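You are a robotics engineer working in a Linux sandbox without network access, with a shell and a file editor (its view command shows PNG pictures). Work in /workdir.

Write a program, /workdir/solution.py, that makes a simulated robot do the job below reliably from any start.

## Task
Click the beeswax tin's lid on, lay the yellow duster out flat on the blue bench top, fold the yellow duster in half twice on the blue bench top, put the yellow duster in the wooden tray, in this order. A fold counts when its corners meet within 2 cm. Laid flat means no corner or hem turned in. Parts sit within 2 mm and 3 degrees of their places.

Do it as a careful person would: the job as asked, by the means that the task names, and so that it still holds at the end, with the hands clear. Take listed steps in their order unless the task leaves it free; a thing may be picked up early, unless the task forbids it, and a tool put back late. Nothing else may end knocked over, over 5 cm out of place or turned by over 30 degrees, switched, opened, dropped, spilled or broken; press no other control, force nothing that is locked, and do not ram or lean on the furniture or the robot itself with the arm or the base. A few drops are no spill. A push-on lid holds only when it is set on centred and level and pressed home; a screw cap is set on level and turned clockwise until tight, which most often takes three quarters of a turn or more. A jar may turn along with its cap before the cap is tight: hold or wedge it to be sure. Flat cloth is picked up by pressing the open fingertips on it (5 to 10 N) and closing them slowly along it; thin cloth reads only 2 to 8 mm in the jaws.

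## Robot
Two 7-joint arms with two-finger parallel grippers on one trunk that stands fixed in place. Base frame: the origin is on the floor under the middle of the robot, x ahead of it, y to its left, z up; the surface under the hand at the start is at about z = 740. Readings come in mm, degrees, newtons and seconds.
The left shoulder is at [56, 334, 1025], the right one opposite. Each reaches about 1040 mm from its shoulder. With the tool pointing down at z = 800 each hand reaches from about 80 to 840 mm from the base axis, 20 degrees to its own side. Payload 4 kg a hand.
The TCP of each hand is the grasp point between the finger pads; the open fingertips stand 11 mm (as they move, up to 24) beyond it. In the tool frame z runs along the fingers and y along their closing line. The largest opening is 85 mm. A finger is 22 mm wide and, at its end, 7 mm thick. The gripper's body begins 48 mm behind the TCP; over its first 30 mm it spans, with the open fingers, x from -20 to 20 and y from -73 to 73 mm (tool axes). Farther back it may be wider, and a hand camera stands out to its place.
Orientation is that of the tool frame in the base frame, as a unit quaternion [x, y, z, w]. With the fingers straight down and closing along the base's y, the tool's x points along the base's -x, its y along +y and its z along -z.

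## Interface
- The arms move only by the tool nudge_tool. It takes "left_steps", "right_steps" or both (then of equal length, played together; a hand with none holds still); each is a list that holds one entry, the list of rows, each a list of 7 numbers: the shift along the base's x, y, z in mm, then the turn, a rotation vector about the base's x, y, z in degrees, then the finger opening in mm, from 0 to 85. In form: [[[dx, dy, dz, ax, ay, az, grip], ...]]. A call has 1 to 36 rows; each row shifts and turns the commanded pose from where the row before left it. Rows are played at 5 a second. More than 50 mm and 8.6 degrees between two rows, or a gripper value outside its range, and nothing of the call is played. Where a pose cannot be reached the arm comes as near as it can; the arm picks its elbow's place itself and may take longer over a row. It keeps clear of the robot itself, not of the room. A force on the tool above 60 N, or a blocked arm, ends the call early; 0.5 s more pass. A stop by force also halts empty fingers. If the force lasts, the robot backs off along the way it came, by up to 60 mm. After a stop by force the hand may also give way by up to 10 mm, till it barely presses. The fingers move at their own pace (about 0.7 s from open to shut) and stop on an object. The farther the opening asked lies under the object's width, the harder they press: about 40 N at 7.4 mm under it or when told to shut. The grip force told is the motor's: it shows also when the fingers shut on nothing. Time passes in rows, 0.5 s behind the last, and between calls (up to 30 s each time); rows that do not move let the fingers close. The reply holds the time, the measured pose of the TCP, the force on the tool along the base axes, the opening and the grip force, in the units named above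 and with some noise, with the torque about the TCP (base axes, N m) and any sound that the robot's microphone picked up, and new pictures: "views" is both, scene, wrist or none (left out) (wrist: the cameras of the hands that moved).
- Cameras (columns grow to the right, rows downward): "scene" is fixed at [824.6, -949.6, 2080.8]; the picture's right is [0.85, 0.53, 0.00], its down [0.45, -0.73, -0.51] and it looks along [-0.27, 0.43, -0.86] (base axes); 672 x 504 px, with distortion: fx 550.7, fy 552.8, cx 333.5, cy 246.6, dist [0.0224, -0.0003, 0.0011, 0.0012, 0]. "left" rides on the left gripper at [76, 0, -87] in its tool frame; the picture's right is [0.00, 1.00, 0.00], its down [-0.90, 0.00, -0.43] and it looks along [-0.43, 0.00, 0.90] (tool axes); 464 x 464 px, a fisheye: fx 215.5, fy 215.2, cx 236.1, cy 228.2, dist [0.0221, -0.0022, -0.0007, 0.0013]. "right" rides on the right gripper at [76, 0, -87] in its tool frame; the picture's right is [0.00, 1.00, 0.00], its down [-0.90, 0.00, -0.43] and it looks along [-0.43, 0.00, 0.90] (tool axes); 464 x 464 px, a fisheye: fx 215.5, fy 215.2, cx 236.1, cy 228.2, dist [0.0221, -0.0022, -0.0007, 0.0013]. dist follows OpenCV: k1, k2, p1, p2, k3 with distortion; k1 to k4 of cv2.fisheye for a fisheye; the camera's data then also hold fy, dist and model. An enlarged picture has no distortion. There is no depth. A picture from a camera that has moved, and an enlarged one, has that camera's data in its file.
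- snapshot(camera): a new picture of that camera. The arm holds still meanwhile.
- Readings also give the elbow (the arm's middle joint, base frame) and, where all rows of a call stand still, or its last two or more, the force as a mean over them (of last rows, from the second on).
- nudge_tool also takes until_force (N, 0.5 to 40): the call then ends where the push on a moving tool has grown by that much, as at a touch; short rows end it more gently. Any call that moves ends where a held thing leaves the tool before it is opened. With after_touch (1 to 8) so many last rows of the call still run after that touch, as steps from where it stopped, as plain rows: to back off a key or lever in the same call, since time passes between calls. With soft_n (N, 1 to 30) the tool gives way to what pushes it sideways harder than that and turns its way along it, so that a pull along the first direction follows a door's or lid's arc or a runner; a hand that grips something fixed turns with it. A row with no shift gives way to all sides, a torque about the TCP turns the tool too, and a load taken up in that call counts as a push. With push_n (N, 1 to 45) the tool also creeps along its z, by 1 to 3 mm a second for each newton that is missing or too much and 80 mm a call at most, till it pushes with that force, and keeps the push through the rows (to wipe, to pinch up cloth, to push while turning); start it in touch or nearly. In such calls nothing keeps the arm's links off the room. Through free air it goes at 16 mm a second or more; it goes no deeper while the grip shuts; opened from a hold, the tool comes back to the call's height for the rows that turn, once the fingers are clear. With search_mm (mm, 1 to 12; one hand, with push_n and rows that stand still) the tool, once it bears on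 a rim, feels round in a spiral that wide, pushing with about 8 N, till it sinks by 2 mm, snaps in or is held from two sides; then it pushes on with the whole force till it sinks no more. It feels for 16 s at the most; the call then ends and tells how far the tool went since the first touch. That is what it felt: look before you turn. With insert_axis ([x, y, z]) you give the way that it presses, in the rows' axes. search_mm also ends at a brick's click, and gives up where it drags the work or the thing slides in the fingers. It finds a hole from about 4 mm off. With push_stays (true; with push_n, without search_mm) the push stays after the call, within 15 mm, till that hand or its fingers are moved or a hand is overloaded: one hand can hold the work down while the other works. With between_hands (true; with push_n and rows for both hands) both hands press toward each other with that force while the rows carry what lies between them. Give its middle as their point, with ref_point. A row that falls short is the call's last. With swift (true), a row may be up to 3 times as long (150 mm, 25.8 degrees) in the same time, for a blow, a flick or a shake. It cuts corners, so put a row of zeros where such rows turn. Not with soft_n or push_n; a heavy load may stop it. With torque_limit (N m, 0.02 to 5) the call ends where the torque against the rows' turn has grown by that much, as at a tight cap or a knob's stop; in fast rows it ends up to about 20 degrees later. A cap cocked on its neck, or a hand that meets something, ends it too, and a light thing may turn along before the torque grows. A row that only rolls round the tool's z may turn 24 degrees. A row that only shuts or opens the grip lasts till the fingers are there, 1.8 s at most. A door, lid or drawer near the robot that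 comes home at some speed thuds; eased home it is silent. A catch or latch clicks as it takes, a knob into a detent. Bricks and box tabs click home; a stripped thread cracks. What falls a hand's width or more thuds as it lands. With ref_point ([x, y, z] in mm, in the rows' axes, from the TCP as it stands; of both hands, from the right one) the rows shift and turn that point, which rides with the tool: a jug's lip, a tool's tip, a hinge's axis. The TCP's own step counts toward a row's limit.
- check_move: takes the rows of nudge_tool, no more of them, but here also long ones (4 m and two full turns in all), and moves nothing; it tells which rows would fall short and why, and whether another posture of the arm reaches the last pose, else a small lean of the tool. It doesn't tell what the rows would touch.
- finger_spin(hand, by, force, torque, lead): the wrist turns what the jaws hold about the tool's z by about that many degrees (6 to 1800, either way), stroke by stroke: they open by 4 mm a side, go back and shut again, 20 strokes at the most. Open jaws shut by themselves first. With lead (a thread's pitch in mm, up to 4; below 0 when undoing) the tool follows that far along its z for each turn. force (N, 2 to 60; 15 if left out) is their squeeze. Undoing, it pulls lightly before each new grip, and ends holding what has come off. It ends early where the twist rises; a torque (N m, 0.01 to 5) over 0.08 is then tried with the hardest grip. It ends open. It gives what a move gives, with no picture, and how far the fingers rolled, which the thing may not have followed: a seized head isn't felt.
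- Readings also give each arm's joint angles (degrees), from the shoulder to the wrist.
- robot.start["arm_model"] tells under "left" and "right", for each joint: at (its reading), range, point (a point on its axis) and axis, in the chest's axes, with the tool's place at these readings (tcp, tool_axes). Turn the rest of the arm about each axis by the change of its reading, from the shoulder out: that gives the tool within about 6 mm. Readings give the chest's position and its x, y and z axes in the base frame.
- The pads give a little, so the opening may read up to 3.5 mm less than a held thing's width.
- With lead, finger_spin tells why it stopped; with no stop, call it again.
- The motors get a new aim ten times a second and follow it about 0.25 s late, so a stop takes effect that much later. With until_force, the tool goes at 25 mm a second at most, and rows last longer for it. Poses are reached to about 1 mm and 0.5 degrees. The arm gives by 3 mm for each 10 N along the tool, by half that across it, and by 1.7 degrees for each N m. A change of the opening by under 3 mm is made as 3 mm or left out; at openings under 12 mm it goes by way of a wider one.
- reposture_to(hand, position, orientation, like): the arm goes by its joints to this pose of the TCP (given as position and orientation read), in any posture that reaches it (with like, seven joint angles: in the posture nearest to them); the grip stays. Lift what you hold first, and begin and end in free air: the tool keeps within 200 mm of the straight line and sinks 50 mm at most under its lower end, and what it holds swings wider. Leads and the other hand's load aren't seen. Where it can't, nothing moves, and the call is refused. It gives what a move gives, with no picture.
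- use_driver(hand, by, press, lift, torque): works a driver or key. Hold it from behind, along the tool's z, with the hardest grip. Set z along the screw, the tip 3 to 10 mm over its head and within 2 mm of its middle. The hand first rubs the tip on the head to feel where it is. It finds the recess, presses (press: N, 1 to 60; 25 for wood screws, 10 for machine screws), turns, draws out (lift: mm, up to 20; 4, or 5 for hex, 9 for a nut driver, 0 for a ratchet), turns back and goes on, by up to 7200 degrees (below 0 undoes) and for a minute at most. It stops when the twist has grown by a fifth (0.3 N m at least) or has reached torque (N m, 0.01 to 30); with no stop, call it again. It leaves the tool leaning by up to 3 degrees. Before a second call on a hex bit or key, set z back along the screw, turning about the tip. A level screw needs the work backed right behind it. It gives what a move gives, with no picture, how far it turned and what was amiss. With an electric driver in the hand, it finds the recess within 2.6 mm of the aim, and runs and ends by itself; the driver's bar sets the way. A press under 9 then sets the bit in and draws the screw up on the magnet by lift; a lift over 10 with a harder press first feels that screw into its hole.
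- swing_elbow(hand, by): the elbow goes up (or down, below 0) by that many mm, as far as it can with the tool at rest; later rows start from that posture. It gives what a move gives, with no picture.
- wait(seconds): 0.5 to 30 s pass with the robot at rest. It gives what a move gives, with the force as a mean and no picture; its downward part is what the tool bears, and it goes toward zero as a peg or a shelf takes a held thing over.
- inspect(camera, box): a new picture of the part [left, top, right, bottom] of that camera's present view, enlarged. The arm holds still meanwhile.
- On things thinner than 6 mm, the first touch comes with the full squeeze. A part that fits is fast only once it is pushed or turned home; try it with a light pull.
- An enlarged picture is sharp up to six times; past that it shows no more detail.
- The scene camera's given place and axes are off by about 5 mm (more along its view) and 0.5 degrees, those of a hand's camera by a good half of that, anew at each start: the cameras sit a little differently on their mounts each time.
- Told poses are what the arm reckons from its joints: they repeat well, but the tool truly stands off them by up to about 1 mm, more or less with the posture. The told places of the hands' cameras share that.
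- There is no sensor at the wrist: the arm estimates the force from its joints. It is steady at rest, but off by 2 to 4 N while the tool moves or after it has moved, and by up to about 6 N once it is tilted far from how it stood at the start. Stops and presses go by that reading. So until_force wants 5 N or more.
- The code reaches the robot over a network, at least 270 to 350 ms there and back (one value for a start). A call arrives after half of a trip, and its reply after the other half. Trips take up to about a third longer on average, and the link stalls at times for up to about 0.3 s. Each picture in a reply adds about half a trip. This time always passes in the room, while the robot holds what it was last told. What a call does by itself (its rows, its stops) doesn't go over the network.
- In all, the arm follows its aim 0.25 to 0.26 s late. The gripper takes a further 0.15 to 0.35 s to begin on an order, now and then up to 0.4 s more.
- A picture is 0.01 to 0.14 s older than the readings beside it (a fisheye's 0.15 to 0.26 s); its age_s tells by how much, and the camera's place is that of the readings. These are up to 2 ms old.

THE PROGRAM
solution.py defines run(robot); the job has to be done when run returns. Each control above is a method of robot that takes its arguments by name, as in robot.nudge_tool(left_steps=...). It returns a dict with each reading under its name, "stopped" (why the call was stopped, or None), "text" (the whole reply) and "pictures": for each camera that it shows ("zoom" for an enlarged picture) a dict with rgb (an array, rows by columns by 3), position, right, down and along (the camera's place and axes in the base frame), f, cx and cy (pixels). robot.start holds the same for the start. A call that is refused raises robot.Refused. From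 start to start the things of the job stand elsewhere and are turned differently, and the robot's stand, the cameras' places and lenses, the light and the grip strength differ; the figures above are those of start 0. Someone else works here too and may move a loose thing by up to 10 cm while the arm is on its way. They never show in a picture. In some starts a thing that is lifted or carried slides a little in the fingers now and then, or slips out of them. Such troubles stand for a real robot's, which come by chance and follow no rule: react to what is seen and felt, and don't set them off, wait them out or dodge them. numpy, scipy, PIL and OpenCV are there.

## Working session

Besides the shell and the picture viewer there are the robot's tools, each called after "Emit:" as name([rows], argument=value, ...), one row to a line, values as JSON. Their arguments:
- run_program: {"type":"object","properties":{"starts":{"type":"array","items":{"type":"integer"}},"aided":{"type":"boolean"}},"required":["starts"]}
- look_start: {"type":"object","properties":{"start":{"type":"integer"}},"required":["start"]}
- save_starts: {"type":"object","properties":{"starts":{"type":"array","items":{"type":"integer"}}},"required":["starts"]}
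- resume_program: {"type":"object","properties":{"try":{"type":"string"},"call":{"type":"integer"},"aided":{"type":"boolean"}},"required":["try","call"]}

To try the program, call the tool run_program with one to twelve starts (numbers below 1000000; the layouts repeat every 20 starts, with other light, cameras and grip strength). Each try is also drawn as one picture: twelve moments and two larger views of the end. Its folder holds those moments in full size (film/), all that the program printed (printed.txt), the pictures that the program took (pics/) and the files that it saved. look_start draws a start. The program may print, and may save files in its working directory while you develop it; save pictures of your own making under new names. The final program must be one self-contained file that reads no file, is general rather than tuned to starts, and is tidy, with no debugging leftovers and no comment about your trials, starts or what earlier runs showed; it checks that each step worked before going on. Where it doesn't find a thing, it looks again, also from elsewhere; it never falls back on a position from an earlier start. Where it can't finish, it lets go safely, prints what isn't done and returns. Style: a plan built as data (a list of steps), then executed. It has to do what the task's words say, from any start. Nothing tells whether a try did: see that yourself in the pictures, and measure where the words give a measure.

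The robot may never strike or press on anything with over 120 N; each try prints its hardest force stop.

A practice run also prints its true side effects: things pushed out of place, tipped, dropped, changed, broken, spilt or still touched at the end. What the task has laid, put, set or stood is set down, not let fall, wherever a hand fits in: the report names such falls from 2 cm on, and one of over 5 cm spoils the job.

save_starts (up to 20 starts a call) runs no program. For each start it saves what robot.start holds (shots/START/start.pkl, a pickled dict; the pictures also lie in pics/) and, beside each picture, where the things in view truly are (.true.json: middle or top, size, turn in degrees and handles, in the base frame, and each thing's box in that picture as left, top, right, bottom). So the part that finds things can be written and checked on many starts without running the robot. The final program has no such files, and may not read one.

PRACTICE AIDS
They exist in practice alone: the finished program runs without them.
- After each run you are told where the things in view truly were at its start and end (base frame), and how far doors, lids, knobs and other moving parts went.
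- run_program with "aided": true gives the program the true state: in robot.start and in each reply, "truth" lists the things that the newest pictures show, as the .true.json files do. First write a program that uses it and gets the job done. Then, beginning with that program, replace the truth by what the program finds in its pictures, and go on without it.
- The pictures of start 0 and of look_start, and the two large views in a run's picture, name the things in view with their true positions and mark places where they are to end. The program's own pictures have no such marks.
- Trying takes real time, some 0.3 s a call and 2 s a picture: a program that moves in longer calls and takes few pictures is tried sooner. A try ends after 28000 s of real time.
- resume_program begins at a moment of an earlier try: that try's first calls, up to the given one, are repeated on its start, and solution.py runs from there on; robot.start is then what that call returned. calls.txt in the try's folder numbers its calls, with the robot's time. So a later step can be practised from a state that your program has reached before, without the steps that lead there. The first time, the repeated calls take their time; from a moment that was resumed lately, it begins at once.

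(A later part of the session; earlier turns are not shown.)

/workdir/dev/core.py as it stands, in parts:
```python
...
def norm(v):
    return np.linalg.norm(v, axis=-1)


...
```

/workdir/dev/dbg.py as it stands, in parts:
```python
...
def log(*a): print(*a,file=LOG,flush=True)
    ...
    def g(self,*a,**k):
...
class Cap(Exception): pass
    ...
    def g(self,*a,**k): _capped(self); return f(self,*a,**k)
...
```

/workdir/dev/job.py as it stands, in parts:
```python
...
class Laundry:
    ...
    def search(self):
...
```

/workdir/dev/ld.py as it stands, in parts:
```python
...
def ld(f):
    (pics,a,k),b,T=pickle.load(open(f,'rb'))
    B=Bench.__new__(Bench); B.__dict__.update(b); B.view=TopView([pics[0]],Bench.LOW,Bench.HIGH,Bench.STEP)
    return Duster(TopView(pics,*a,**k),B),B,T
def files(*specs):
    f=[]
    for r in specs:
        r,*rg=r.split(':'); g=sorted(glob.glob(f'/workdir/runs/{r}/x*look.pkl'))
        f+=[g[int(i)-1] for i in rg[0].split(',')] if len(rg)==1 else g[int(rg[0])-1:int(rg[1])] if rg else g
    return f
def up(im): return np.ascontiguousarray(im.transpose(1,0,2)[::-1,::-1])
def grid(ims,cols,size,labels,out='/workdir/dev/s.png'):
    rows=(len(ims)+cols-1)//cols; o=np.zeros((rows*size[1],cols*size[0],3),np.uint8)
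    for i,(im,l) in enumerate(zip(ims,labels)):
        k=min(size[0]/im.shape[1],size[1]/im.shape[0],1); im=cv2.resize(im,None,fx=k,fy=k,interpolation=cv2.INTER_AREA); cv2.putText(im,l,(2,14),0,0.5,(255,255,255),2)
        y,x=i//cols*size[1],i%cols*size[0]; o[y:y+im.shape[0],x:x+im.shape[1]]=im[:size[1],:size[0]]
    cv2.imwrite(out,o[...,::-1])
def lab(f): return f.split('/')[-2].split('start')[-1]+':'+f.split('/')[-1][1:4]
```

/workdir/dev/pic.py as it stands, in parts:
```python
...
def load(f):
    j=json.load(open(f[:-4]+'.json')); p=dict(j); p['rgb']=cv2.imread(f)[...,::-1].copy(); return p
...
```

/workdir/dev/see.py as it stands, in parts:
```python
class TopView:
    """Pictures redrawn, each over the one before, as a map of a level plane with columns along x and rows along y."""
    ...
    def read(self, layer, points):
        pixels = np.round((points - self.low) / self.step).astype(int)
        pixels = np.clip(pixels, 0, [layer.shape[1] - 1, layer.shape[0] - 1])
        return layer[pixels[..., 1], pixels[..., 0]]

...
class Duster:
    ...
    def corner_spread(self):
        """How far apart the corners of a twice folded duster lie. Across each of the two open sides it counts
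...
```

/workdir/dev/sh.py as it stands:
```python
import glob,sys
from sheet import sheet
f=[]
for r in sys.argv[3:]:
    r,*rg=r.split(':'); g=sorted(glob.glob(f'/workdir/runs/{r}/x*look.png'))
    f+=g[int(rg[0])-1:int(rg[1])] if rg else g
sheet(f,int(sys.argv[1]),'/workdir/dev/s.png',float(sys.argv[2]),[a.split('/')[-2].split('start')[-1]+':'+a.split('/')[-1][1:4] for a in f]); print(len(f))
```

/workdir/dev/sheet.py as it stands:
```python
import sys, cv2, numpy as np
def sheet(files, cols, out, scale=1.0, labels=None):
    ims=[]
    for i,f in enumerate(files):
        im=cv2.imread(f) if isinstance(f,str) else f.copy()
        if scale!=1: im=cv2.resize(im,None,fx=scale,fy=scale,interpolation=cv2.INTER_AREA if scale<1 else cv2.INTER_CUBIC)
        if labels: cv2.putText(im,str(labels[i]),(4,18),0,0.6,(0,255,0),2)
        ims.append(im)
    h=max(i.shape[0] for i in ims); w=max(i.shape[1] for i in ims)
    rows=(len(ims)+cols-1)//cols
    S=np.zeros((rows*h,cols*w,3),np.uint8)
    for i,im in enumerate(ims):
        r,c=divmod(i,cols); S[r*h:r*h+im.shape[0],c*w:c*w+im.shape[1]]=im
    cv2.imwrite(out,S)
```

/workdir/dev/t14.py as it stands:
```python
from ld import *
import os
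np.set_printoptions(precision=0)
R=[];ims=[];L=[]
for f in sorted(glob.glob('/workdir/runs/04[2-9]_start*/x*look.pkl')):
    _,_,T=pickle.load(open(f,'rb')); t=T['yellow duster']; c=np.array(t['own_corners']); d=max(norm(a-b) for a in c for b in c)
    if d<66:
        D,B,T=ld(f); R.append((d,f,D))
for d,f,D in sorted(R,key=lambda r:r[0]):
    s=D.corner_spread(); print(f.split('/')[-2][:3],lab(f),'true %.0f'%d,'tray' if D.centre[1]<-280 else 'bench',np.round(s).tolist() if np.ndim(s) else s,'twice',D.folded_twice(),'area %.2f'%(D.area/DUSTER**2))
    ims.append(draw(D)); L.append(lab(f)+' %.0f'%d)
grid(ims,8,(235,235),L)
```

```bash
cd /workdir/dev; cat > t17.py <<'E'
import re,glob,ast,numpy as np,sys
np.set_printoptions(precision=1,suppress=True)
def cl(l): return np.array(ast.literal_eval(l.split('cloth ')[1].split(' top')[0]),float)+0.5*np.sign(np.array(ast.literal_eval(l.split('cloth ')[1].split(' top')[0])))
for run in sys.argv[1:]:
  for d in sorted(glob.glob(f'/workdir/runs/{run}_start*')):
    L=open(d+'/log.txt').read().split('\n')
    for i,l in enumerate(L):
        if 'CARRY fold_again' in l or 'CARRY fold_once' in l:
            kind=l.split()[1]
            t=cl([x for x in L[:i] if 'cloth [[' in x][-1])[:,:2]
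            j=next((k for k in range(i,len(L)) if 'SEEN' in L[k]),None)
            if j is None: continue
            seg=L[i:j]; po=[x for x in seg if x.startswith('[press_on]')]; pi=[x for x in seg if x.startswith('[pinch]')]
            if not pi: continue
            P={h:np.array(ast.literal_eval(re.search(h+r':(\[[^\]]*\])',po[-1])[1]))[:2] for h in 'lr'}
            op=float(re.search(r' g([\d.]+)/',po[-1])[1])
            az=float(re.search(r' az (-?\d+)',l)[1]); w=np.array([np.cos(np.radians(az)),np.sin(np.radians(az))]); n=np.array([-w[1],w[0]])
            m=t.mean(0); s=np.sign((t-m)@w); ww=t[s>0].mean(0)-t[s<0].mean(0); ww/=np.linalg.norm(ww)
            off=[float((P[h]-m)@ww) for h in 'lr']
            res=cl(L[j+1]); D=np.linalg.norm(res[:,None]-res[None],axis=-1)
            r=D.max() if kind=='fold_again' else np.sort(D,axis=1)[:,1].max()
            D0=np.sort(np.linalg.norm(t[:,None]-t[None],axis=-1),axis=1)[:,1].max()
            print(d[-11:],kind[5:],'open %.0f'%op,'off',np.array(off),'gaps',re.findall(r' g([\d.]+/\d+)',pi[0]),re.findall(r' g([\d.]+/\d+)',pi[-1]),'in %.0f'%D0 if kind=='fold_again' else '','=> %.0f'%r)
E
python3 t17.py 042 044 045 | sort -k2,2 -k4,4n -s
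```

```text
045_start41 again open 48 off [-1.4  0.5] gaps ['5.9/13', '4.9/7'] ['2.4/34', '3.5/35'] in 4 => 18
044_start24 again open 50 off [-5.1 -2.5] gaps ['4.0/8', '3.1/40'] ['3.1/39', '3.1/39'] in 12 => 20
044_start34 again open 50 off [-2.7 -0.9] gaps ['4.4/9', '3.6/29'] ['3.2/29', '3.6/29'] in 7 => 28
044_start23 again open 51 off [-4.  -1.1] gaps ['4.0/6', '4.8/12'] ['2.5/20', '4.8/12'] in 6 => 110
044_start28 again open 51 off [-1.  -1.2] gaps ['5.1/15', '5.8/14'] ['5.1/14', '4.5/21'] in 3 => 10
044_start30 again open 51 off [-1.8 -2.7] gaps ['2.7/43', '3.4/43'] ['2.7/43', '3.4/42'] in 3 => 27
044_start38 again open 51 off [-2.2  0.1] gaps ['3.5/43', '3.5/43'] ['3.5/43', '3.5/43'] in 4 => 13
045_start43 again open 51 off [-0.6  2. ] gaps ['5.5/18', '3.7/4'] ['2.8/24', '2.8/24'] in 3 => 18
045_start45 again open 51 off [-5.  -2.5] gaps ['7.2/9', '4.3/30'] ['2.9/30', '4.3/30'] in 5 => 27
045_start47 again open 51 off [0.5 3. ] gaps ['5.6/6', '5.6/6'] ['2.0/39', '5.2/5'] in 4 => 99
045_start49 again open 51 off [-0.   4.8] gaps ['4.1/35', '6.8/12'] ['4.1/35', '3.6/35'] in 12 => 34
045_start51 again open 51 off [1.9 3.4] gaps ['3.7/43', '3.7/44'] ['2.1/43', '3.7/43'] in 4 => 105
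044_start26 again open 79 off [-2.1 -1.5] gaps ['5.6/17', '4.8/6'] ['5.6/17', '4.0/24'] in 5 => 47
044_start30 again open 79 off [-3.4 -0.7] gaps ['4.2/42', '5.7/7'] ['4.2/43', '4.2/43'] in 12 => 15
044_start31 again open 79 off [-1.8  0.3] gaps ['4.4/11', '3.5/41'] ['4.4/11', '3.5/41'] in 5 => 29
044_start33 again open 79 off [1.2 2.3] gaps ['4.4/36', '3.6/37'] ['4.4/37', '3.6/36'] in 2 => 16
044_start35 again open 79 off [4.3 4.6] gaps ['5.1/29', '3.9/15'] ['5.1/29', '3.9/14'] in 9 => 24
045_start42 again open 79 off [2.9 5.7] gaps ['4.4/22', '4.0/22'] ['4.0/23', '3.6/22'] in 4 => 31
045_start44 again open 79 off [-0.5  0.4] gaps ['3.4/40', '3.4/39'] ['3.0/40', '3.4/39'] in 7 => 21
045_start46 again open 79 off [-2.1 -0.9] gaps ['3.5/42', '5.5/9'] ['3.5/42', '5.2/5'] in 2 => 11
045_start50 again open 79 off [-4.3 -3.2] gaps ['4.8/34', '8.0/11'] ['4.4/35', '6.5/26'] in 3 => 21
044_start27 again open 80 off [0.8 2. ] gaps ['12.5/17', '6.1/6'] ['12.2/17', '3.8/19'] in 4 => 45
044_start24 once open 50 off [-8.8 -1.2] gaps ['2.5/40', '2.8/9'] ['2.5/40', '2.5/39']  => 22
044_start25 once open 50 off [4.4 2.2] gaps ['3.1/4', '3.9/4'] ['2.3/22', '2.3/22']  => 23
044_start30 once open 50 off [-0.5 -8.2] gaps ['3.0/4', '2.3/42'] ['2.3/42', '2.3/42']  => 4
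044_start31 once open 50 off [4.3 3.5] gaps ['2.9/4', '4.0/5'] ['2.4/41', '2.4/33']  => 8
044_start35 once open 50 off [3.5 5.3] gaps ['3.1/7', '2.3/12'] ['2.3/41', '2.3/12']  => 10
044_start38 once open 50 off [ 1.8 -0.7] gaps ['2.4/17', '2.4/44'] ['2.4/17', '2.4/44']  => 4
045_start44 once open 50 off [4.8 1.6] gaps ['3.0/5', '2.7/7'] ['2.3/40', '2.3/40']  => 7
045_start45 once open 50 off [2.5 6. ] gaps ['3.2/4', '4.9/5'] ['2.3/30', '2.3/30']  => 5
045_start46 once open 50 off [-2.1  0.3] gaps ['2.9/10', '2.9/9'] ['2.9/11', '2.9/9']  => 3
045_start47 once open 50 off [-1.3  3.5] gaps ['3.6/4', '2.4/39'] ['2.4/40', '2.4/39']  => 7
045_start49 once open 50 off [-0.6 -1.9] gaps ['2.7/4', '2.4/35'] ['2.4/36', '2.4/35']  => 18
045_start50 once open 50 off [-3.1 -3.4] gaps ['2.9/4', '2.5/34'] ['2.5/34', '2.5/34']  => 5
045_start51 once open 50 off [3.4 1.2] gaps ['3.7/5', '2.8/4'] ['2.3/44', '2.1/43']  => 5
044_start23 once open 51 off [1.6 4.3] gaps ['2.9/5', '2.5/21'] ['2.5/20', '2.5/21']  => 6
044_start26 once open 51 off [-0.1  4.6] gaps ['5.1/3', '6.4/4'] ['2.4/24', '2.4/23']  => 5
044_start27 once open 51 off [-2.  -2.1] gaps ['2.9/4', '3.5/5'] ['2.6/19', '2.6/20']  => 14
044_start28 once open 51 off [0.7 0.5] gaps ['2.9/7', '4.5/2'] ['2.6/21', '2.6/22']  => 4
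044_start30 once open 51 off [-2.2  5.3] gaps ['2.3/43', '2.7/6'] ['2.3/42', '2.3/42']  => 12
044_start33 once open 51 off [ 0.6 -0.2] gaps ['2.7/7', '2.4/13'] ['2.4/36', '2.4/13']  => 3
044_start34 once open 51 off [-3.9  1.1] gaps ['3.6/3', '3.2/3'] ['2.4/29', '2.4/29']  => 16
045_start40 once open 51 off [-0.1 -1.8] gaps ['3.2/2', '2.8/10'] ['2.4/24', '2.8/10']  => 66
045_start40 once open 51 off [ 1.1 -0.6] gaps ['3.2/3', '5.6/2'] ['2.4/24', '2.4/25']  => 31
045_start41 once open 51 off [-4.5  2.6] gaps ['2.7/7', '2.4/35'] ['2.4/34', '2.4/34']  => 4
045_start42 once open 51 off [1.  3.1] gaps ['2.8/7', '6.4/3'] ['2.4/22', '2.4/23']  => 4
045_start43 once open 51 off [ 1.  -4.4] gaps ['3.7/2', '2.3/21'] ['2.3/24', '2.3/21']  => 4
045_start48 once open 51 off [-1.2  0.8] gaps ['2.4/32', '2.8/8'] ['2.4/32', '2.8/8']  => 75
```

```bash
cd /workdir/dev; python3 t14.py
```

```text
045 50:008 true 8 tray 14.789616572658531 twice True area 0.26
044 28:008 true 10 bench 9.430160932164789 twice True area 0.28
042 1:020 true 11 bench 8.451607848007077 twice True area 0.27
045 46:007 true 11 bench 2.7584425698875066 twice True area 0.27
044 38:008 true 13 bench 8.111066396333433 twice True area 0.27
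044 30:007 true 15 bench 5.880147213055393 twice True area 0.27
043 2:009 true 15 tray 12.05237096081513 twice True area 0.25
042 14:013 true 15 bench 12.068368794374454 twice True area 0.27
045 44:012 true 15 tray 13.774628622597819 twice True area 0.24
044 33:010 true 16 bench 0.850998909002787 twice True area 0.26
044 33:011 true 17 tray 12.630002120934435 twice True area 0.27
042 13:015 true 18 bench 1.5855965811544785 twice True area 0.27
042 14:023 true 18 bench 10.095639639965038 twice True area 0.27
045 41:007 true 18 bench 9.494943529630621 twice True area 0.27
045 43:013 true 18 bench 13.60845698861203 twice True area 0.27
044 24:009 true 20 bench 21.450502258270475 twice True area 0.28
045 44:011 true 21 bench 7.365447303333041 twice True area 0.27
045 50:007 true 21 bench 28.304998671135422 twice True area 0.27
043 16:009 true 22 tray 23.500119115107324 twice True area 0.26
044 35:010 true 24 bench 15.897070698373614 twice True area 0.27
045 41:008 true 24 tray 34.82717615697658 twice False area 0.29
042 4:005 true 25 bench 10.496094693234458 twice True area 0.27
043 16:008 true 25 bench 17.004661197061633 twice True area 0.28
044 30:014 true 27 bench 29.368854762768894 twice True area 0.28
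045 45:009 true 27 bench 29.540889199507646 twice True area 0.28
044 30:008 true 27 tray 13.166265526184542 twice True area 0.24
045 45:010 true 28 tray 41.75435510661386 twice False area 0.27
044 34:007 true 28 bench 33.089554362454415 twice False area 0.29
044 31:012 true 29 bench 22.495392958348106 twice True area 0.28
045 42:008 true 30 bench 26.279618357958597 twice True area 0.27
043 2:008 true 31 bench 8.48511303105689 twice True area 0.26
045 46:008 true 31 tray 75.80251787143719 twice False area 0.28
043 9:008 true 32 tray 11.895085833372931 twice True area 0.26
044 38:009 true 33 tray 70.60751972786493 twice False area 0.28
045 49:010 true 34 bench 46.026715553370074 twice False area 0.29
042 0:024 true 35 bench 28.076647827641374 twice True area 0.27
043 9:009 true 36 tray 71.42959299731868 twice False area 0.27
042 13:007 true 37 bench 25.804713127624442 twice True area 0.27
045 43:014 true 37 tray 52.76181595681795 twice False area 0.27
044 35:011 true 38 tray 27.848461952770524 twice True area 0.27
044 30:015 true 39 tray 74.81652143896436 twice False area 0.28
043 0:008 true 40 bench 76.68621845915504 twice False area 0.28
043 1:010 true 42 tray 53.63716970923192 twice False area 0.30
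042 19:006 true 43 bench 52.15502339346282 twice False area 0.28
043 1:009 true 44 bench 15.089779844614934 twice True area 0.25
044 27:009 true 45 bench 37.4801977550562 twice False area 0.27
043 9:019 true 45 tray 48.57365228688089 twice False area 0.28
042 10:013 true 45 bench 64.05575522984951 twice False area 0.28
043 12:008 true 46 bench 77.12662053411125 twice False area 0.29
044 26:009 true 47 bench 59.74299887655399 twice False area 0.27
042 18:025 true 49 bench 41.433943120948754 twice False area 0.27
043 1:017 true 49 bench 51.572647960206936 twice False area 0.29
044 28:009 true 60 tray 70.67383193380367 twice False area 0.23
043 17:007 true 61 bench 91.07865460283531 twice False area 0.28
044 31:013 true 61 tray 36.50670701342321 twice False area 0.25
043 19:015 true 62 bench 70.81743733997168 twice False area 0.29
043 0:009 true 63 bench 89.01565760330136 twice False area 0.23
044 34:008 true 63 tray 72.70915034520453 twice False area 0.28
045 42:009 true 65 tray 69.93134269050115 twice False area 0.29
```

```bash
cd /workdir/dev; python3 sh.py 4 0.8 045_start40:6:7 045_start40:11:12 045_start48:5:6 045_start49:8:9; cd ../runs; for n in 40 48; do echo "== $n"; awk '/CARRY fold_once/{f=1} f{print} /SEEN/{if(f){getline; print; f=0}}' 045_start$n/log.txt | sed -E 's/real=[0-9]+ //; s/ T\[[^]]*\]//g; s/ \[ *-?[0-9]+ +-?[0-9]+ +-?[0-9]+ +-?[0-9]+ +-?[0-9]+ +-?[0-9]+ +-?[0-9]+\]//g; s/ +/ /g' | cut -c1-260; done
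```

```text
8
== 40
 CARRY fold_once turn -1 width 0 left bite [427.3 3.7] az -179 yaw -89 lean [ 0. -0.] -> [497. -7. 754.] yaw -90; right bite [ 430.6 -282.3] az -179 yaw 91 lean [-0. 0.] -> [ 497. -293. 754.] yaw 90;
[press_on] t=206.2 #101 l:[427.1, 3.2, 798.5] F[1.0, 1.3, 0.7] g50.4/0.1 r:[430.8, -282.6, 798.9] F[-1.8, -0.8, 1.0] g49.6/0.1
 MOVED? False
 MOVED? False
[press_on] t=209.9 #104 l:[427.1, 4.2, 763.1] F[1.7, 0.8, 0.3] g50.4/0.1 r:[431.1, -282.3, 764.0] F[-2.0, -1.3, -0.2] g49.6/0.0
[press_on] t=211.8 #105 l:[427.6, 3.9, 761.9] F[0.6, 1.4, 7.0] g50.8/0.6 r:[431.8, -282.1, 762.4] F[-3.2, 0.2, 7.4] g50.0/1.4
[pinch] t=218.7 #106 l:[427.7, 2.9, 765.2] F[-0.7, 0.2, 7.7] g3.2/2.6 r:[431.8, -281.1, 765.9] F[-1.3, -1.5, 6.6] g2.8/10.7
[pinch] t=220.4 #107 l:[427.1, 4.4, 767.5] F[-0.3, 2.1, -0.4] g2.4/24.8 r:[430.9, -281.8, 768.9] F[-0.9, -2.2, -1.0] g2.8/10.9
 LAY other
[follow] t=226.9 #108 l:[506.0, -6.7, 775.7] F[-0.3, -0.5, -0.1] g2.4/24.7 r:[506.1, -293.2, 776.0] F[-2.9, 0.8, -0.9] g2.4/10.7
[set_down] t=228.4 #109 l:[505.5, -6.5, 775.2] F[0.1, 0.4, 1.0] g22.4/0.0 r:[505.8, -293.3, 775.6] F[-2.1, 0.3, -1.3] g22.8/0.1
[set_down] t=229.9 #110 l:[539.6, -7.2, 784.8] F[1.1, 0.6, 0.8] g22.4/0.1 r:[539.6, -294.0, 785.2] F[-3.6, -0.5, -0.9] g22.4/0.1
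[set_down] t=232.1 #111 l:[539.8, 23.4, 865.6] F[2.1, 0.0, 1.9] g22.4/0.0 r:[538.8, -323.4, 864.4] F[-2.0, 2.1, -0.2] g22.4/0.0
[view_from] t=235.2 #112 l:[392.6, -91.4, 1062.7] F[-0.2, 1.0, -0.5] g84.8/0.0 r:[402.2, -480.0, 1053.1] F[-1.6, -0.7, -0.4] g22.4/0.1
 SEEN x007_look #117 area 0.55 hemmed 0.69 flaps [20] flat 0 once 0 twice 0 [331.6 174.1 336.2 166.3] [ 351.8 -318.8 525.9 -316.7 515.8 19.3 349.6 12.8]
 cloth [[413, -339, 741], [350, -320, 741], [348, 14, 742], [349, -9, 741]] top 775.0 open 0.54 DIST [66, 334, 23, 336, 359, 311]
 CARRY fold_once turn 0 width 0 left bite [422.4 -5.4] az 180 yaw -90 lean [-0. -0.] -> [497. -7. 754.] yaw -90; right bite [ 422.2 -291.4] az 180 yaw 90 lean [0. 0.] -> [ 497. -293. 754.] yaw 90;
[press_on] t=396.6 #199 l:[422.6, -5.0, 798.6] F[0.4, 0.5, 0.7] g50.4/0.0 r:[421.5, -291.2, 799.5] F[-1.5, -0.4, 1.8] g50.4/0.0
 MOVED? False
 MOVED? False
[press_on] t=400.3 #202 l:[422.5, -5.4, 763.8] F[0.2, 2.7, 2.0] g50.4/0.0 r:[422.9, -291.4, 763.6] F[-0.6, -1.3, 1.6] g50.4/0.1
[press_on] t=402.7 #203 l:[422.8, -5.4, 761.8] F[-0.5, 0.5, 8.1] g50.8/1.2 r:[423.7, -291.5, 762.4] F[-0.9, -0.5, 7.5] g50.4/0.8
[pinch] t=409.6 #204 l:[423.2, -6.3, 765.1] F[-1.1, 1.0, 7.4] g3.2/3.2 r:[423.0, -291.1, 765.6] F[-2.5, 1.3, 7.8] g5.6/2.9
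[pinch] t=411.4 #205 l:[422.5, -5.0, 767.0] F[0.7, 1.3, -0.9] g2.8/2.6 r:[423.5, -292.0, 769.1] F[-2.0, 0.3, -0.5] g2.4/24.3
[pinch] t=413.0 #206 l:[422.5, -5.0, 767.0] F[0.9, 1.4, -1.0] g4.0/0.2 r:[423.5, -292.0, 769.1] F[-2.1, 0.3, -0.6] g2.4/24.9
[pinch] t=414.5 #207 l:[422.5, -5.0, 767.0] F[0.9, 1.2, -1.0] g2.4/24.7 r:[423.5, -292.0, 769.1] F[-2.1, 0.2, -0.6] g2.4/25.3
 LAY other
[follow] t=421.2 #208 l:[506.0, -6.6, 774.7] F[0.0, -0.8, 0.2] g2.4/25.1 r:[506.5, -292.6, 775.2] F[-1.8, -1.6, 1.7] g2.4/25.4
[set_down] t=422.9 #209 l:[505.8, -6.8, 775.0] F[0.0, -0.8, 0.1] g22.4/0.1 r:[505.6, -293.0, 775.2] F[-1.8, -0.9, -1.1] g22.4/0.1
[set_down] t=424.4 #210 l:[539.8, -6.7, 785.0] F[-0.7, 1.9, -0.6] g22.4/0.0 r:[539.0, -292.8, 784.6] F[-5.2, -0.6, -2.4] g22.4/0.1
[set_down] t=425.9 #211 l:[540.4, 23.2, 865.9] F[-1.3, -0.8, -0.3] g22.4/0.2 r:[539.8, -322.4, 865.2] F[-2.2, 0.4, -1.5] g22.4/0.0
[view_from] t=428.9 #212 l:[392.0, -90.5, 1062.7] F[0.3, 0.7, -1.0] g85.2/0.1 r:[401.3, -479.0, 1052.0] F[-2.2, -0.4, 0.3] g22.4/0.1
 SEEN x012_look #217 area 0.53 hemmed 0.69 flaps [30, 18] flat 0 once 0 twice 0 [337.8 162.4 334.3 165.7] [ 359.6 -322.7 521.8 -315.4 515.8 18.8 350.2 14.9]
 cloth [[348, 16, 741], [359, -320, 749], [386, -334, 743], [349, 0, 743]] top 767.0 open 0.52 DIST [336, 31, 336, 16, 352, 320]
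== 48
 CARRY fold_once turn -0 width 0 left bite [413.1 54.8] az -180 yaw -90 lean [ 0. -0.] -> [497. 68. 754.] yaw -90; right bite [ 413.3 -231.2] az -180 yaw 90 lean [-0. 0.] -> [ 497. -218. 754.] yaw 90;
[press_on] t=166.5 #80 l:[413.1, 55.5, 799.4] F[-0.5, -0.5, -1.4] g50.4/0.2 r:[413.2, -231.6, 799.3] F[-0.1, -2.2, 1.6] g50.4/0.1
 MOVED? False
 MOVED? False
[press_on] t=170.2 #83 l:[413.2, 53.8, 763.0] F[-0.4, 1.7, 0.0] g50.4/0.0 r:[412.9, -231.2, 763.6] F[-0.4, -2.4, 2.4] g50.4/0.0
[press_on] t=172.2 #84 l:[413.6, 53.7, 762.1] F[-2.6, 3.2, 8.3] g50.8/1.8 r:[413.3, -231.1, 762.5] F[-1.1, -3.7, 7.1] g50.4/0.5
[pinch] t=179.0 #85 l:[414.4, 52.4, 766.5] F[-1.9, 1.6, 7.5] g2.4/32.8 r:[414.1, -230.5, 766.5] F[0.0, -2.1, 7.4] g2.8/8.2
[pinch] t=180.3 #86 l:[413.8, 53.9, 767.5] F[-2.6, 1.8, 0.0] g2.4/32.6 r:[413.4, -231.8, 769.6] F[-0.8, -0.9, 0.2] g2.8/8.5
 LAY other
[follow] t=187.0 #87 l:[505.0, 67.7, 775.7] F[0.5, 0.8, -2.1] g2.4/33.0 r:[506.2, -216.7, 775.1] F[0.8, -2.3, 2.0] g2.8/8.8
[set_down] t=188.6 #88 l:[505.3, 67.9, 776.0] F[0.2, 0.6, -1.0] g22.4/0.0 r:[505.6, -218.2, 775.0] F[0.3, -2.3, 1.4] g22.8/0.0
[set_down] t=190.1 #89 l:[538.7, 68.4, 785.5] F[-0.5, 2.1, -1.2] g22.4/0.1 r:[538.9, -217.6, 784.3] F[0.0, -2.1, 2.1] g22.8/0.1
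[set_down] t=191.8 #90 l:[539.0, 98.2, 866.3] F[-0.2, 0.7, -1.7] g22.4/0.1 r:[539.8, -248.1, 865.5] F[-0.2, -2.3, 1.9] g22.8/0.0
[view_from] t=194.8 #91 l:[388.5, -19.2, 1062.5] F[-0.8, 2.5, -0.7] g85.2/0.0 r:[400.9, -478.3, 1051.8] F[-0.4, -1.3, 0.3] g22.8/0.0
 SEEN x006_look #96 area 0.53 hemmed 0.69 flaps [27, 23] flat 0 once 0 twice 0 [333.1 131.4 335.9 177.4] [ 386.2 -255.8 516.9 -242.8 530.8 92.8 354.2 75.8]
 cloth [[384, -257, 741], [352, 76, 741], [416, 116, 741], [357, -213, 751]] top 772.0 open 0.52 DIST [335, 75, 334, 53, 374, 289]
```

View /workdir/dev/s.png

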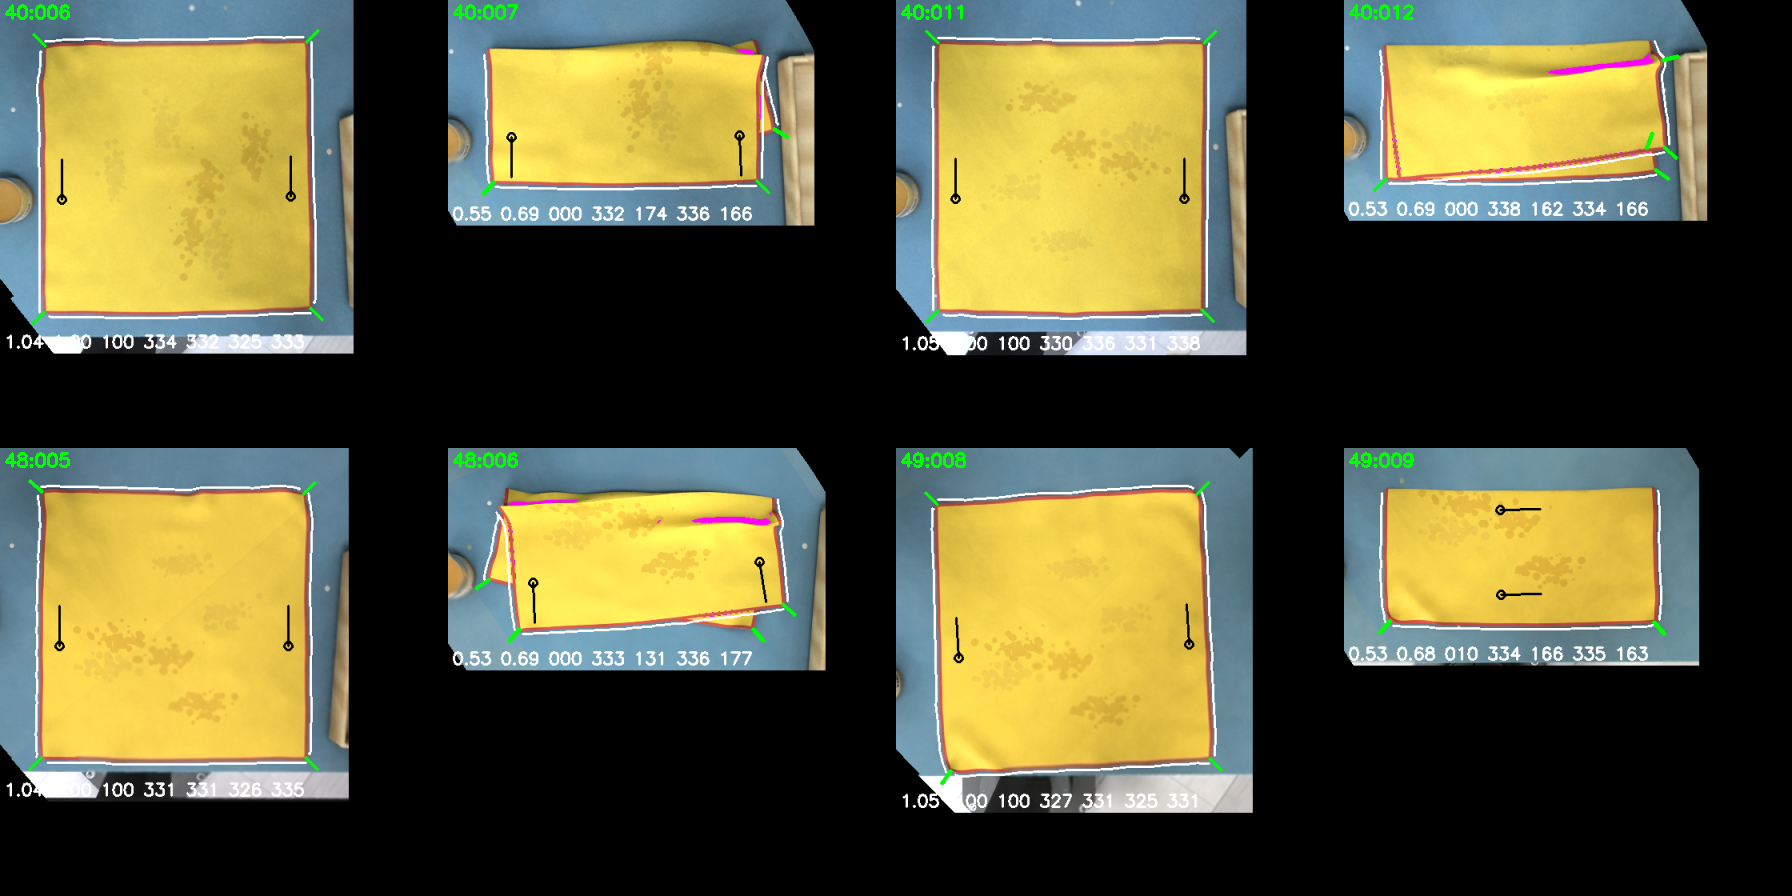

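```bash
cd /workdir/dev; cat > t18.py <<'E'
from ld import *
S=['042_start4:5','044_start30:8','043_start2:8','043_start9:8','043_start1:9','045_start44:11','044_start35:10','043_start16:8',
   '045_start50:8','044_start28:8','045_start46:7','044_start38:8','044_start30:7','045_start44:12','045_start43:13','045_start41:7']
ims=[];L=[]
for f in files(*S):
    D,B,T=ld(f); (pics,a,k),_,_=pickle.load(open(f,'rb'))
    v=TopView(pics,D.centre-115,D.centre+115,0.5); im=v.rgb.copy(); c=np.array(T['yellow duster']['own_corners'])
    for i in np.argsort(c[:,2]):
        p=tuple(int(x) for x in (c[i,:2]-v.low)/v.step); cv2.circle(im,p,5,(0,0,255) if c[i,2]>c[:,2].min()+0.5 else (0,0,0),2)
    ims.append(up(im)); L.append(lab(f)+' true %.0f est %.0f top %.0f'%(max(norm(a-b) for a in c for b in c),D.corner_spread(),T['yellow duster']['top_z']))
grid(ims,4,(460,460),L)
E
python3 t18.py
```

```text
(no output)
```

View /workdir/dev/s.png

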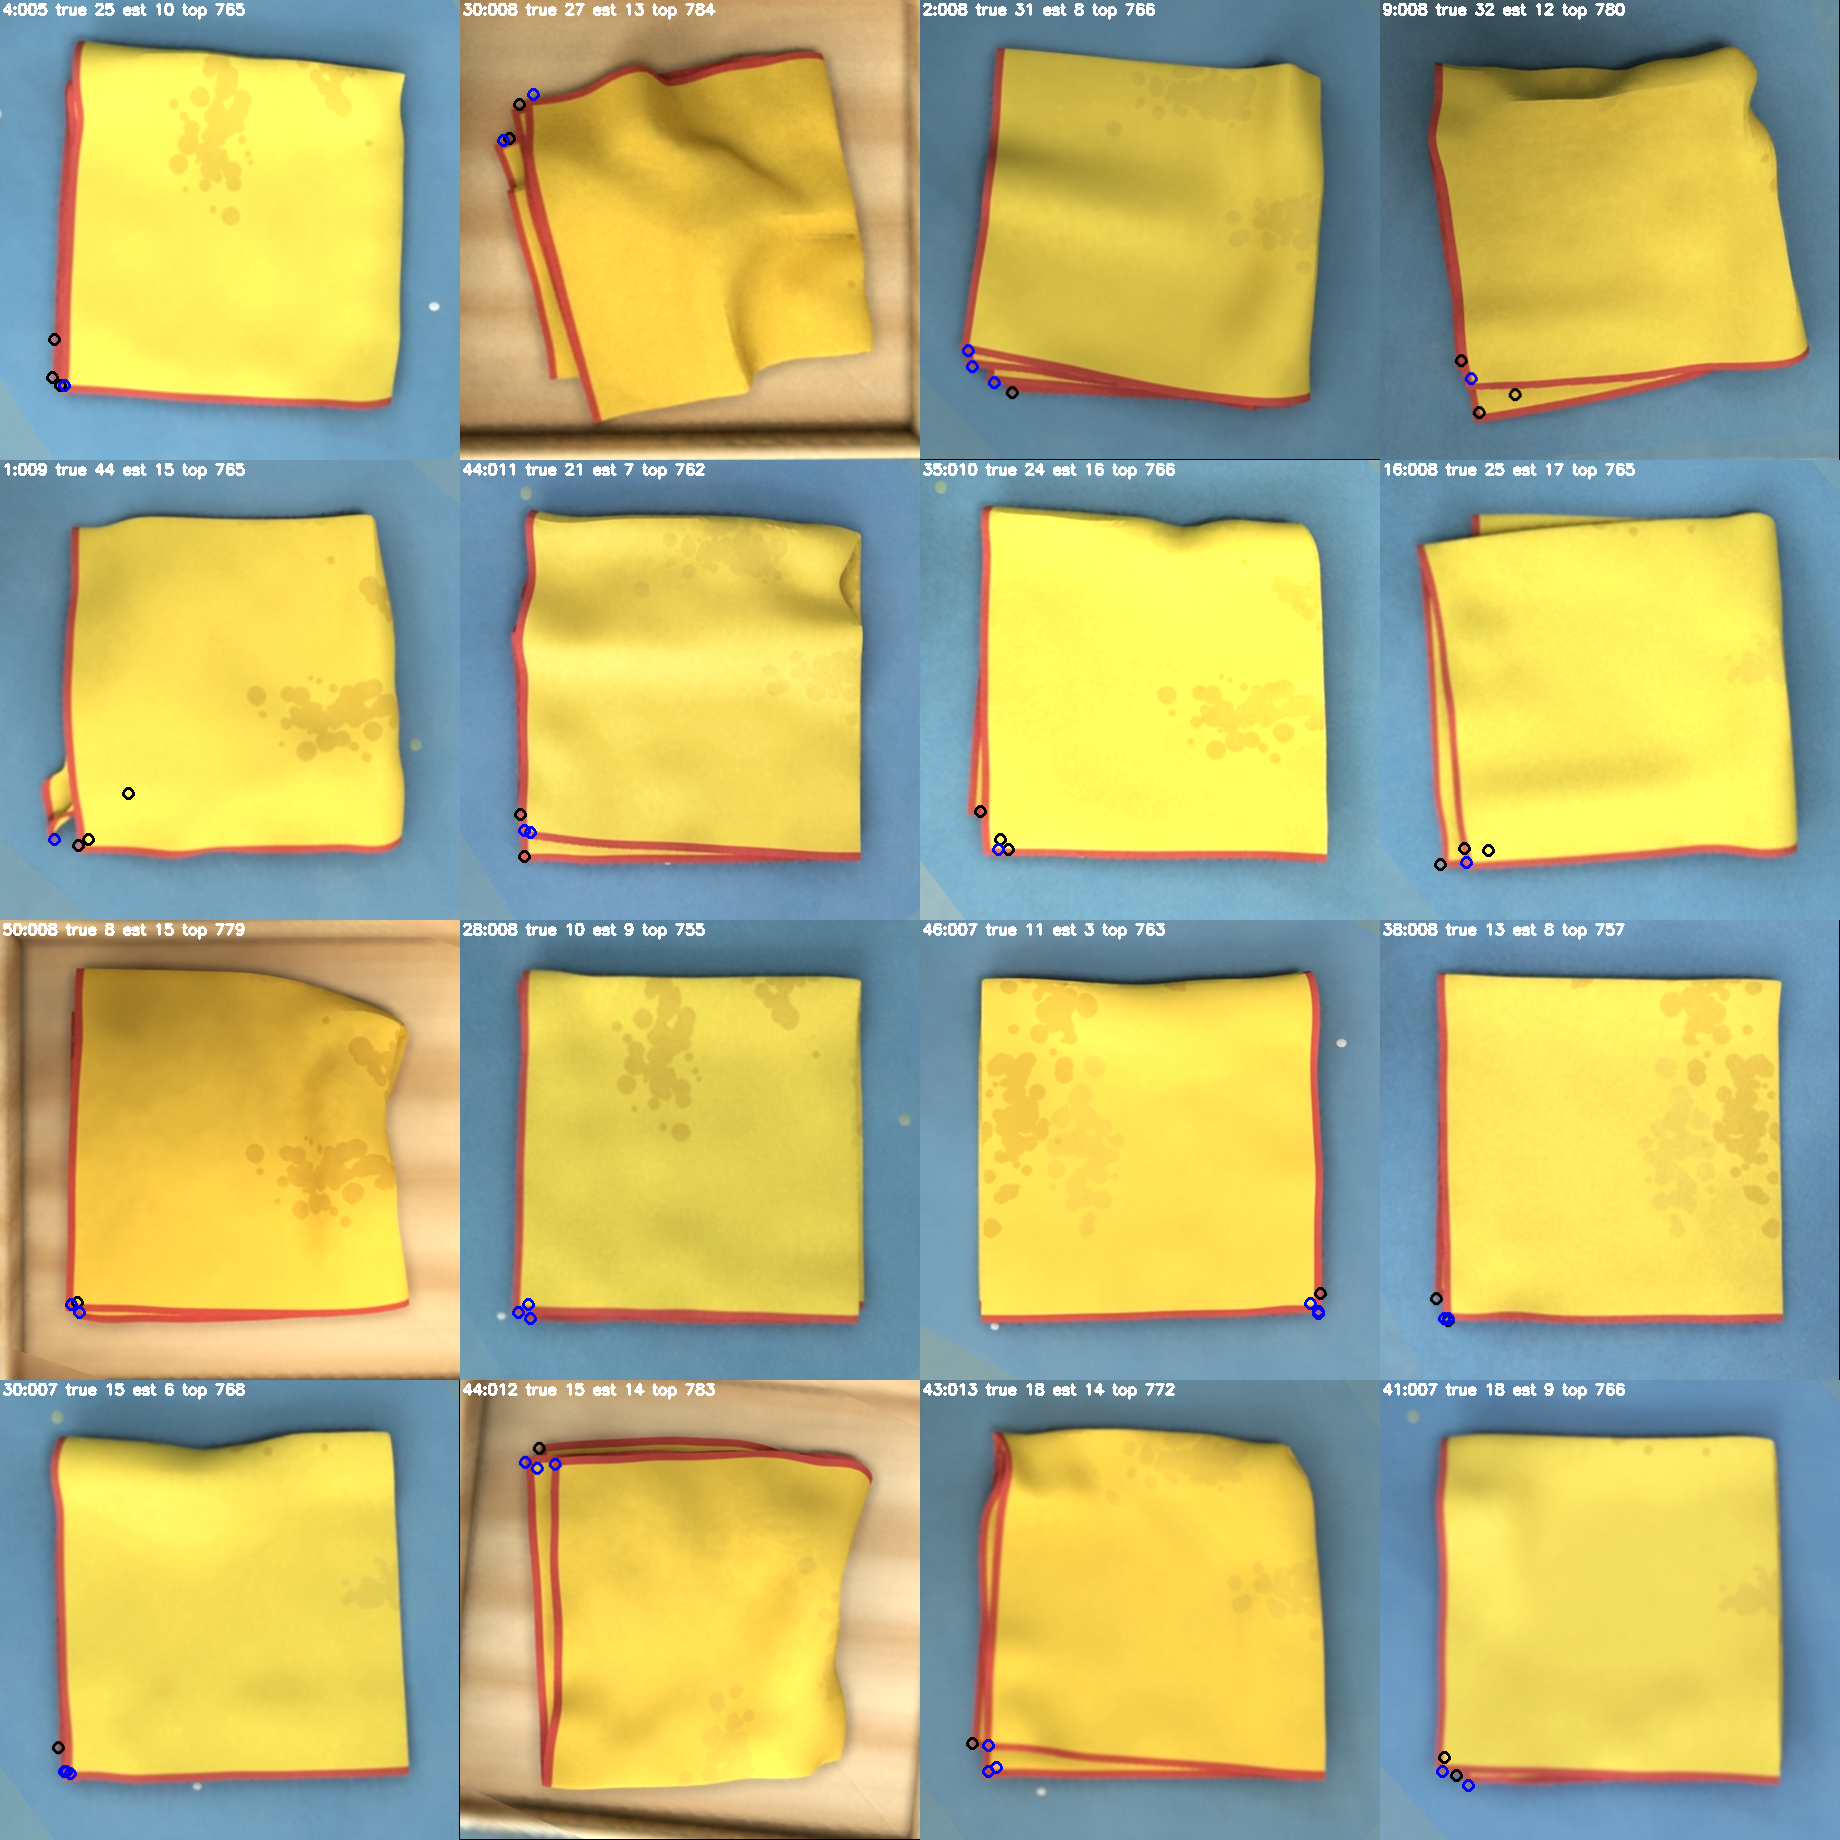

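```bash
cd /workdir/dev; cat > t19.py <<'E'
import re,glob,ast,numpy as np,sys
np.set_printoptions(precision=0,suppress=True,linewidth=200)
def cl(l): return np.array(ast.literal_eval(l.split('cloth ')[1].split(' top')[0]),float)
R=[]
for run in sys.argv[1:]:
  for d in sorted(glob.glob(f'/workdir/runs/{run}_start*')):
    L=open(d+'/log.txt').read().split('\n'); cur=None; order=None
    for i,l in enumerate(L):
        if 'cloth [[' in l and 'SEEN' in L[i-1]: cur=cl(l)
        if 'CARRY' not in l: continue
        kind=l.split()[1]; j=next((k for k in range(i,len(L)) if 'SEEN' in L[k]),None)
        if j is None or kind not in('fold_once','fold_again','put_away'): continue
        turn=float(l.split()[3]); a=np.radians(turn); Rm=np.array([[np.cos(a),-np.sin(a)],[np.sin(a),np.cos(a)]])
        t=(cur[:,:2]-cur[:,:2].mean(0))@Rm.T; res=cl(L[j+1])[:,:2]; D=np.linalg.norm(res[:,None]-res[None],axis=-1)
        if kind=='fold_once':
            outer=t[:,0]<0; print(d[-11:],'fold 1: top-bottom x %.0f'%(res[outer,0].mean()-res[~outer,0].mean()),'=> %.0f'%np.sort(D,axis=1)[:,1].max())
        elif kind=='fold_again':
            up=t[:,0]<0; side=np.sign(t[:,1].mean()+1e-9) if 0 else (1 if turn<0 else -1)
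            try: order=[int(np.flatnonzero((up==u)&(outer==o))[0]) for u,o in((1,1),(1,0),(0,0),(0,1))]
            except IndexError: continue
            e=(res-res.mean(0))[order]*[-1,side]; op=re.search(r' g(\d+)',[x for x in L[i:j] if x.startswith('[press_on]')][-1])[1]
            print(d[-11:],'  fold 2 open',op,'length',e[:,0],'out',e[:,1],'=> %.0f'%D.max())
            if D.max()<32: R.append(e)
        elif order:
            e=(res-res.mean(0))[order]; b=t[order]
            print(d[-11:],'     tray turn %.0f'%turn,'length',e[:,1],'change',(e-b)[:,1],'side change',(e-b)[:,0],'=> %.0f'%D.max())
print('top second third bottom: mean length',np.mean(R,0)[:,0],'sd',np.std(R,0)[:,0],'out',np.mean(R,0)[:,1],np.std(R,0)[:,1])
E
python3 t19.py 044 045
```

```text
044_start23 fold 1: top-bottom x -0 => 6
044_start23   fold 2 open 50 length [-33.  26.  28. -20.] out [ 52. -38. -39.  26.] => 110
044_start24 fold 1: top-bottom x -0 => 12
044_start24   fold 2 open 50 length [-8.  6.  6. -4.] out [ 9. -2. -6. -1.] => 20
044_start24      tray turn -94 length [-14.  -3.   2.  15.] change [-6. -9. -4. 18.] side change [  9.  17.  21. -46.] => 70
044_start25 fold 1: top-bottom x 10 => 22
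044_start26 fold 1: top-bottom x 1 => 5
044_start26   fold 2 open 79 length [ -8.  -4.  22. -10.] out [  8.   4. -23.  12.] => 47
044_start26      tray turn -107 length [-32.   2.  38.  -8.] change [-22.   6.  10.   5.] side change [ 32.   4.  -6. -30.] => 91
044_start27 fold 1: top-bottom x 2 => 4
044_start27   fold 2 open 79 length [ -3.  22.  -9. -11.] out [  5. -22.  10.   7.] => 45
044_start27      tray turn -89 length [-40.  24.   9.   7.] change [-37.   2.  18.  18.] side change [-2. -7.  4.  5.] => 72
044_start28 fold 1: top-bottom x -2 => 3
044_start28   fold 2 open 50 length [ 1.  4. -3. -3.] out [ 4. -2. -1. -1.] => 7
044_start28      tray turn -94 length [-30.  11.  11.   9.] change [-31.   6.  13.  11.] side change [27. -9. -9. -9.] => 59
044_start30 fold 1: top-bottom x -3 => 12
044_start30   fold 2 open 78 length [ 3.  4.  3. -9.] out [-1. -3.  0.  3.] => 14
044_start30      tray turn -93 length [-8. -2.  6.  4.] change [-11.  -5.   4.  13.] side change [ 13.  10. -11. -12.] => 27
044_start30 fold 1: top-bottom x -2 => 3
044_start30   fold 2 open 50 length [-11.  10.   9.  -7.] out [  6. -10.  -5.   8.] => 26
044_start30      tray turn -87 length [-24.  12.  14.  -4.] change [-13.   3.   6.   3.] side change [-16.   8.   4.   3.] => 39
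044_start31 fold 1: top-bottom x -0 => 5
044_start31   fold 2 open 78 length [  2.  18. -10. -10.] out [ 0. -6.  2.  2.] => 29
044_start31      tray turn -86 length [-23.  11.   4.   9.] change [-26.  -6.  13.  19.] side change [ 25.  23. -17. -30.] => 61
044_start33 fold 1: top-bottom x -0 => 2
044_start33   fold 2 open 78 length [ 5.  5. -1. -9.] out [-1. -0. -1.  3.] => 15
044_start33      tray turn -87 length [-10.   6.   4.   2.] change [-15.   1.   5.  10.] side change [ 5.  1. -1. -5.] => 16
044_start34 fold 1: top-bottom x 2 => 7
044_start34   fold 2 open 50 length [-12.   8.   4.  -0.] out [13. -6. -3. -3.] => 28
044_start34      tray turn -86 length [-36.  16.  13.   7.] change [-24.   8.   9.   8.] side change [10. -6. -4. -0.] => 63
044_start35 fold 1: top-bottom x -4 => 9
044_start35   fold 2 open 79 length [  6.   6.   1. -13.] out [-1. -6. -2.  8.] => 24
044_start35      tray turn -86 length [-20.  15.  12.  -6.] change [-26.   9.  11.   6.] side change [10. -0. -1. -8.] => 38
044_start38 fold 1: top-bottom x 2 => 4
044_start38   fold 2 open 50 length [ 2.  2.  3. -8.] out [-2.  0. -2.  4.] => 13
044_start38      tray turn -89 length [-17.  10.  10.  -2.] change [-19.   8.   7.   5.] side change [-12.   4.   5.   3.] => 32
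045_start40 fold 1: top-bottom x -32 => 66
045_start40 fold 1: top-bottom x 14 => 30
045_start41 fold 1: top-bottom x -1 => 4
045_start41   fold 2 open 47 length [-0.  6.  2. -8.] out [ 5. -8. -2.  4.] => 18
045_start41      tray turn -93 length [-14.   4.   4.   5.] change [-13.  -3.   3.  13.] side change [ 4.  1. -1. -4.] => 24
045_start42 fold 1: top-bottom x 0 => 4
045_start42   fold 2 open 79 length [ -2.  -3.  15. -10.] out [ 10.   8. -15.  -3.] => 30
045_start42      tray turn -13 length [ -4.  -5. -20.  30.] change [-14. -12.  -9.  35.] side change [-8. -5. -1. 14.] => 65
045_start43 fold 1: top-bottom x 0 => 3
045_start43   fold 2 open 50 length [-6.  7.  5. -7.] out [-1. -1. -5.  7.] => 17
045_start43      tray turn -3 length [ -4.  -8. -11.  22.] change [-2. -7. -6. 16.] side change [ 1. -1. -1.  2.] => 37
045_start44 fold 1: top-bottom x 2 => 7
045_start44   fold 2 open 78 length [ -2.  12.  -0. -10.] out [ 0.  0. -3.  2.] => 21
045_start44      tray turn -94 length [-8.  7.  1.  0.] change [-6. -4.  1. 10.] side change [-2. -2. -1.  5.] => 15
045_start45 fold 1: top-bottom x -1 => 5
045_start45   fold 2 open 50 length [-2. -4. 13. -6.] out [  9.   7. -13.  -4.] => 27
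045_start45      tray turn -89 length [-8. -7. 11.  3.] change [-6. -3. -1. 10.] side change [ 1.  1.  3. -5.] => 28
045_start46 fold 1: top-bottom x -0 => 2
045_start46   fold 2 open 78 length [ 4.  3. -1. -6.] out [ 1.  1. -3.  2.] => 10
045_start46      tray turn -97 length [-20.   6.   6.   8.] change [-24.   3.   7.  14.] side change [-3.  0.  1.  2.] => 28
045_start47 fold 1: top-bottom x 1 => 4
045_start47   fold 2 open 51 length [-13.  24.  25. -35.] out [ 38. -38. -39.  40.] => 99
045_start48 fold 1: top-bottom x -18 => 75
045_start49 fold 1: top-bottom x 4 => 11
045_start49   fold 2 open 51 length [-1.  3. -2. -1.] out [ 18.  13. -15. -15.] => 33
045_start50 fold 1: top-bottom x -0 => 3
045_start50   fold 2 open 78 length [-8.  4.  6. -0.] out [12. -4. -4. -4.] => 21
045_start50      tray turn -0 length [ 3. -1. -1. -0.] change [-9.  2.  3.  3.] side change [-7.  1.  3.  2.] => 6
045_start51 fold 1: top-bottom x -1 => 4
045_start51   fold 2 open 51 length [-20.  26.  24. -30.] out [ 32. -44. -34.  44.] => 105
top second third bottom: mean length [-2.  5.  3. -7.] sd [6. 5. 6. 3.] out [ 4. -2. -4.  2.] [5. 5. 4. 4.]
```

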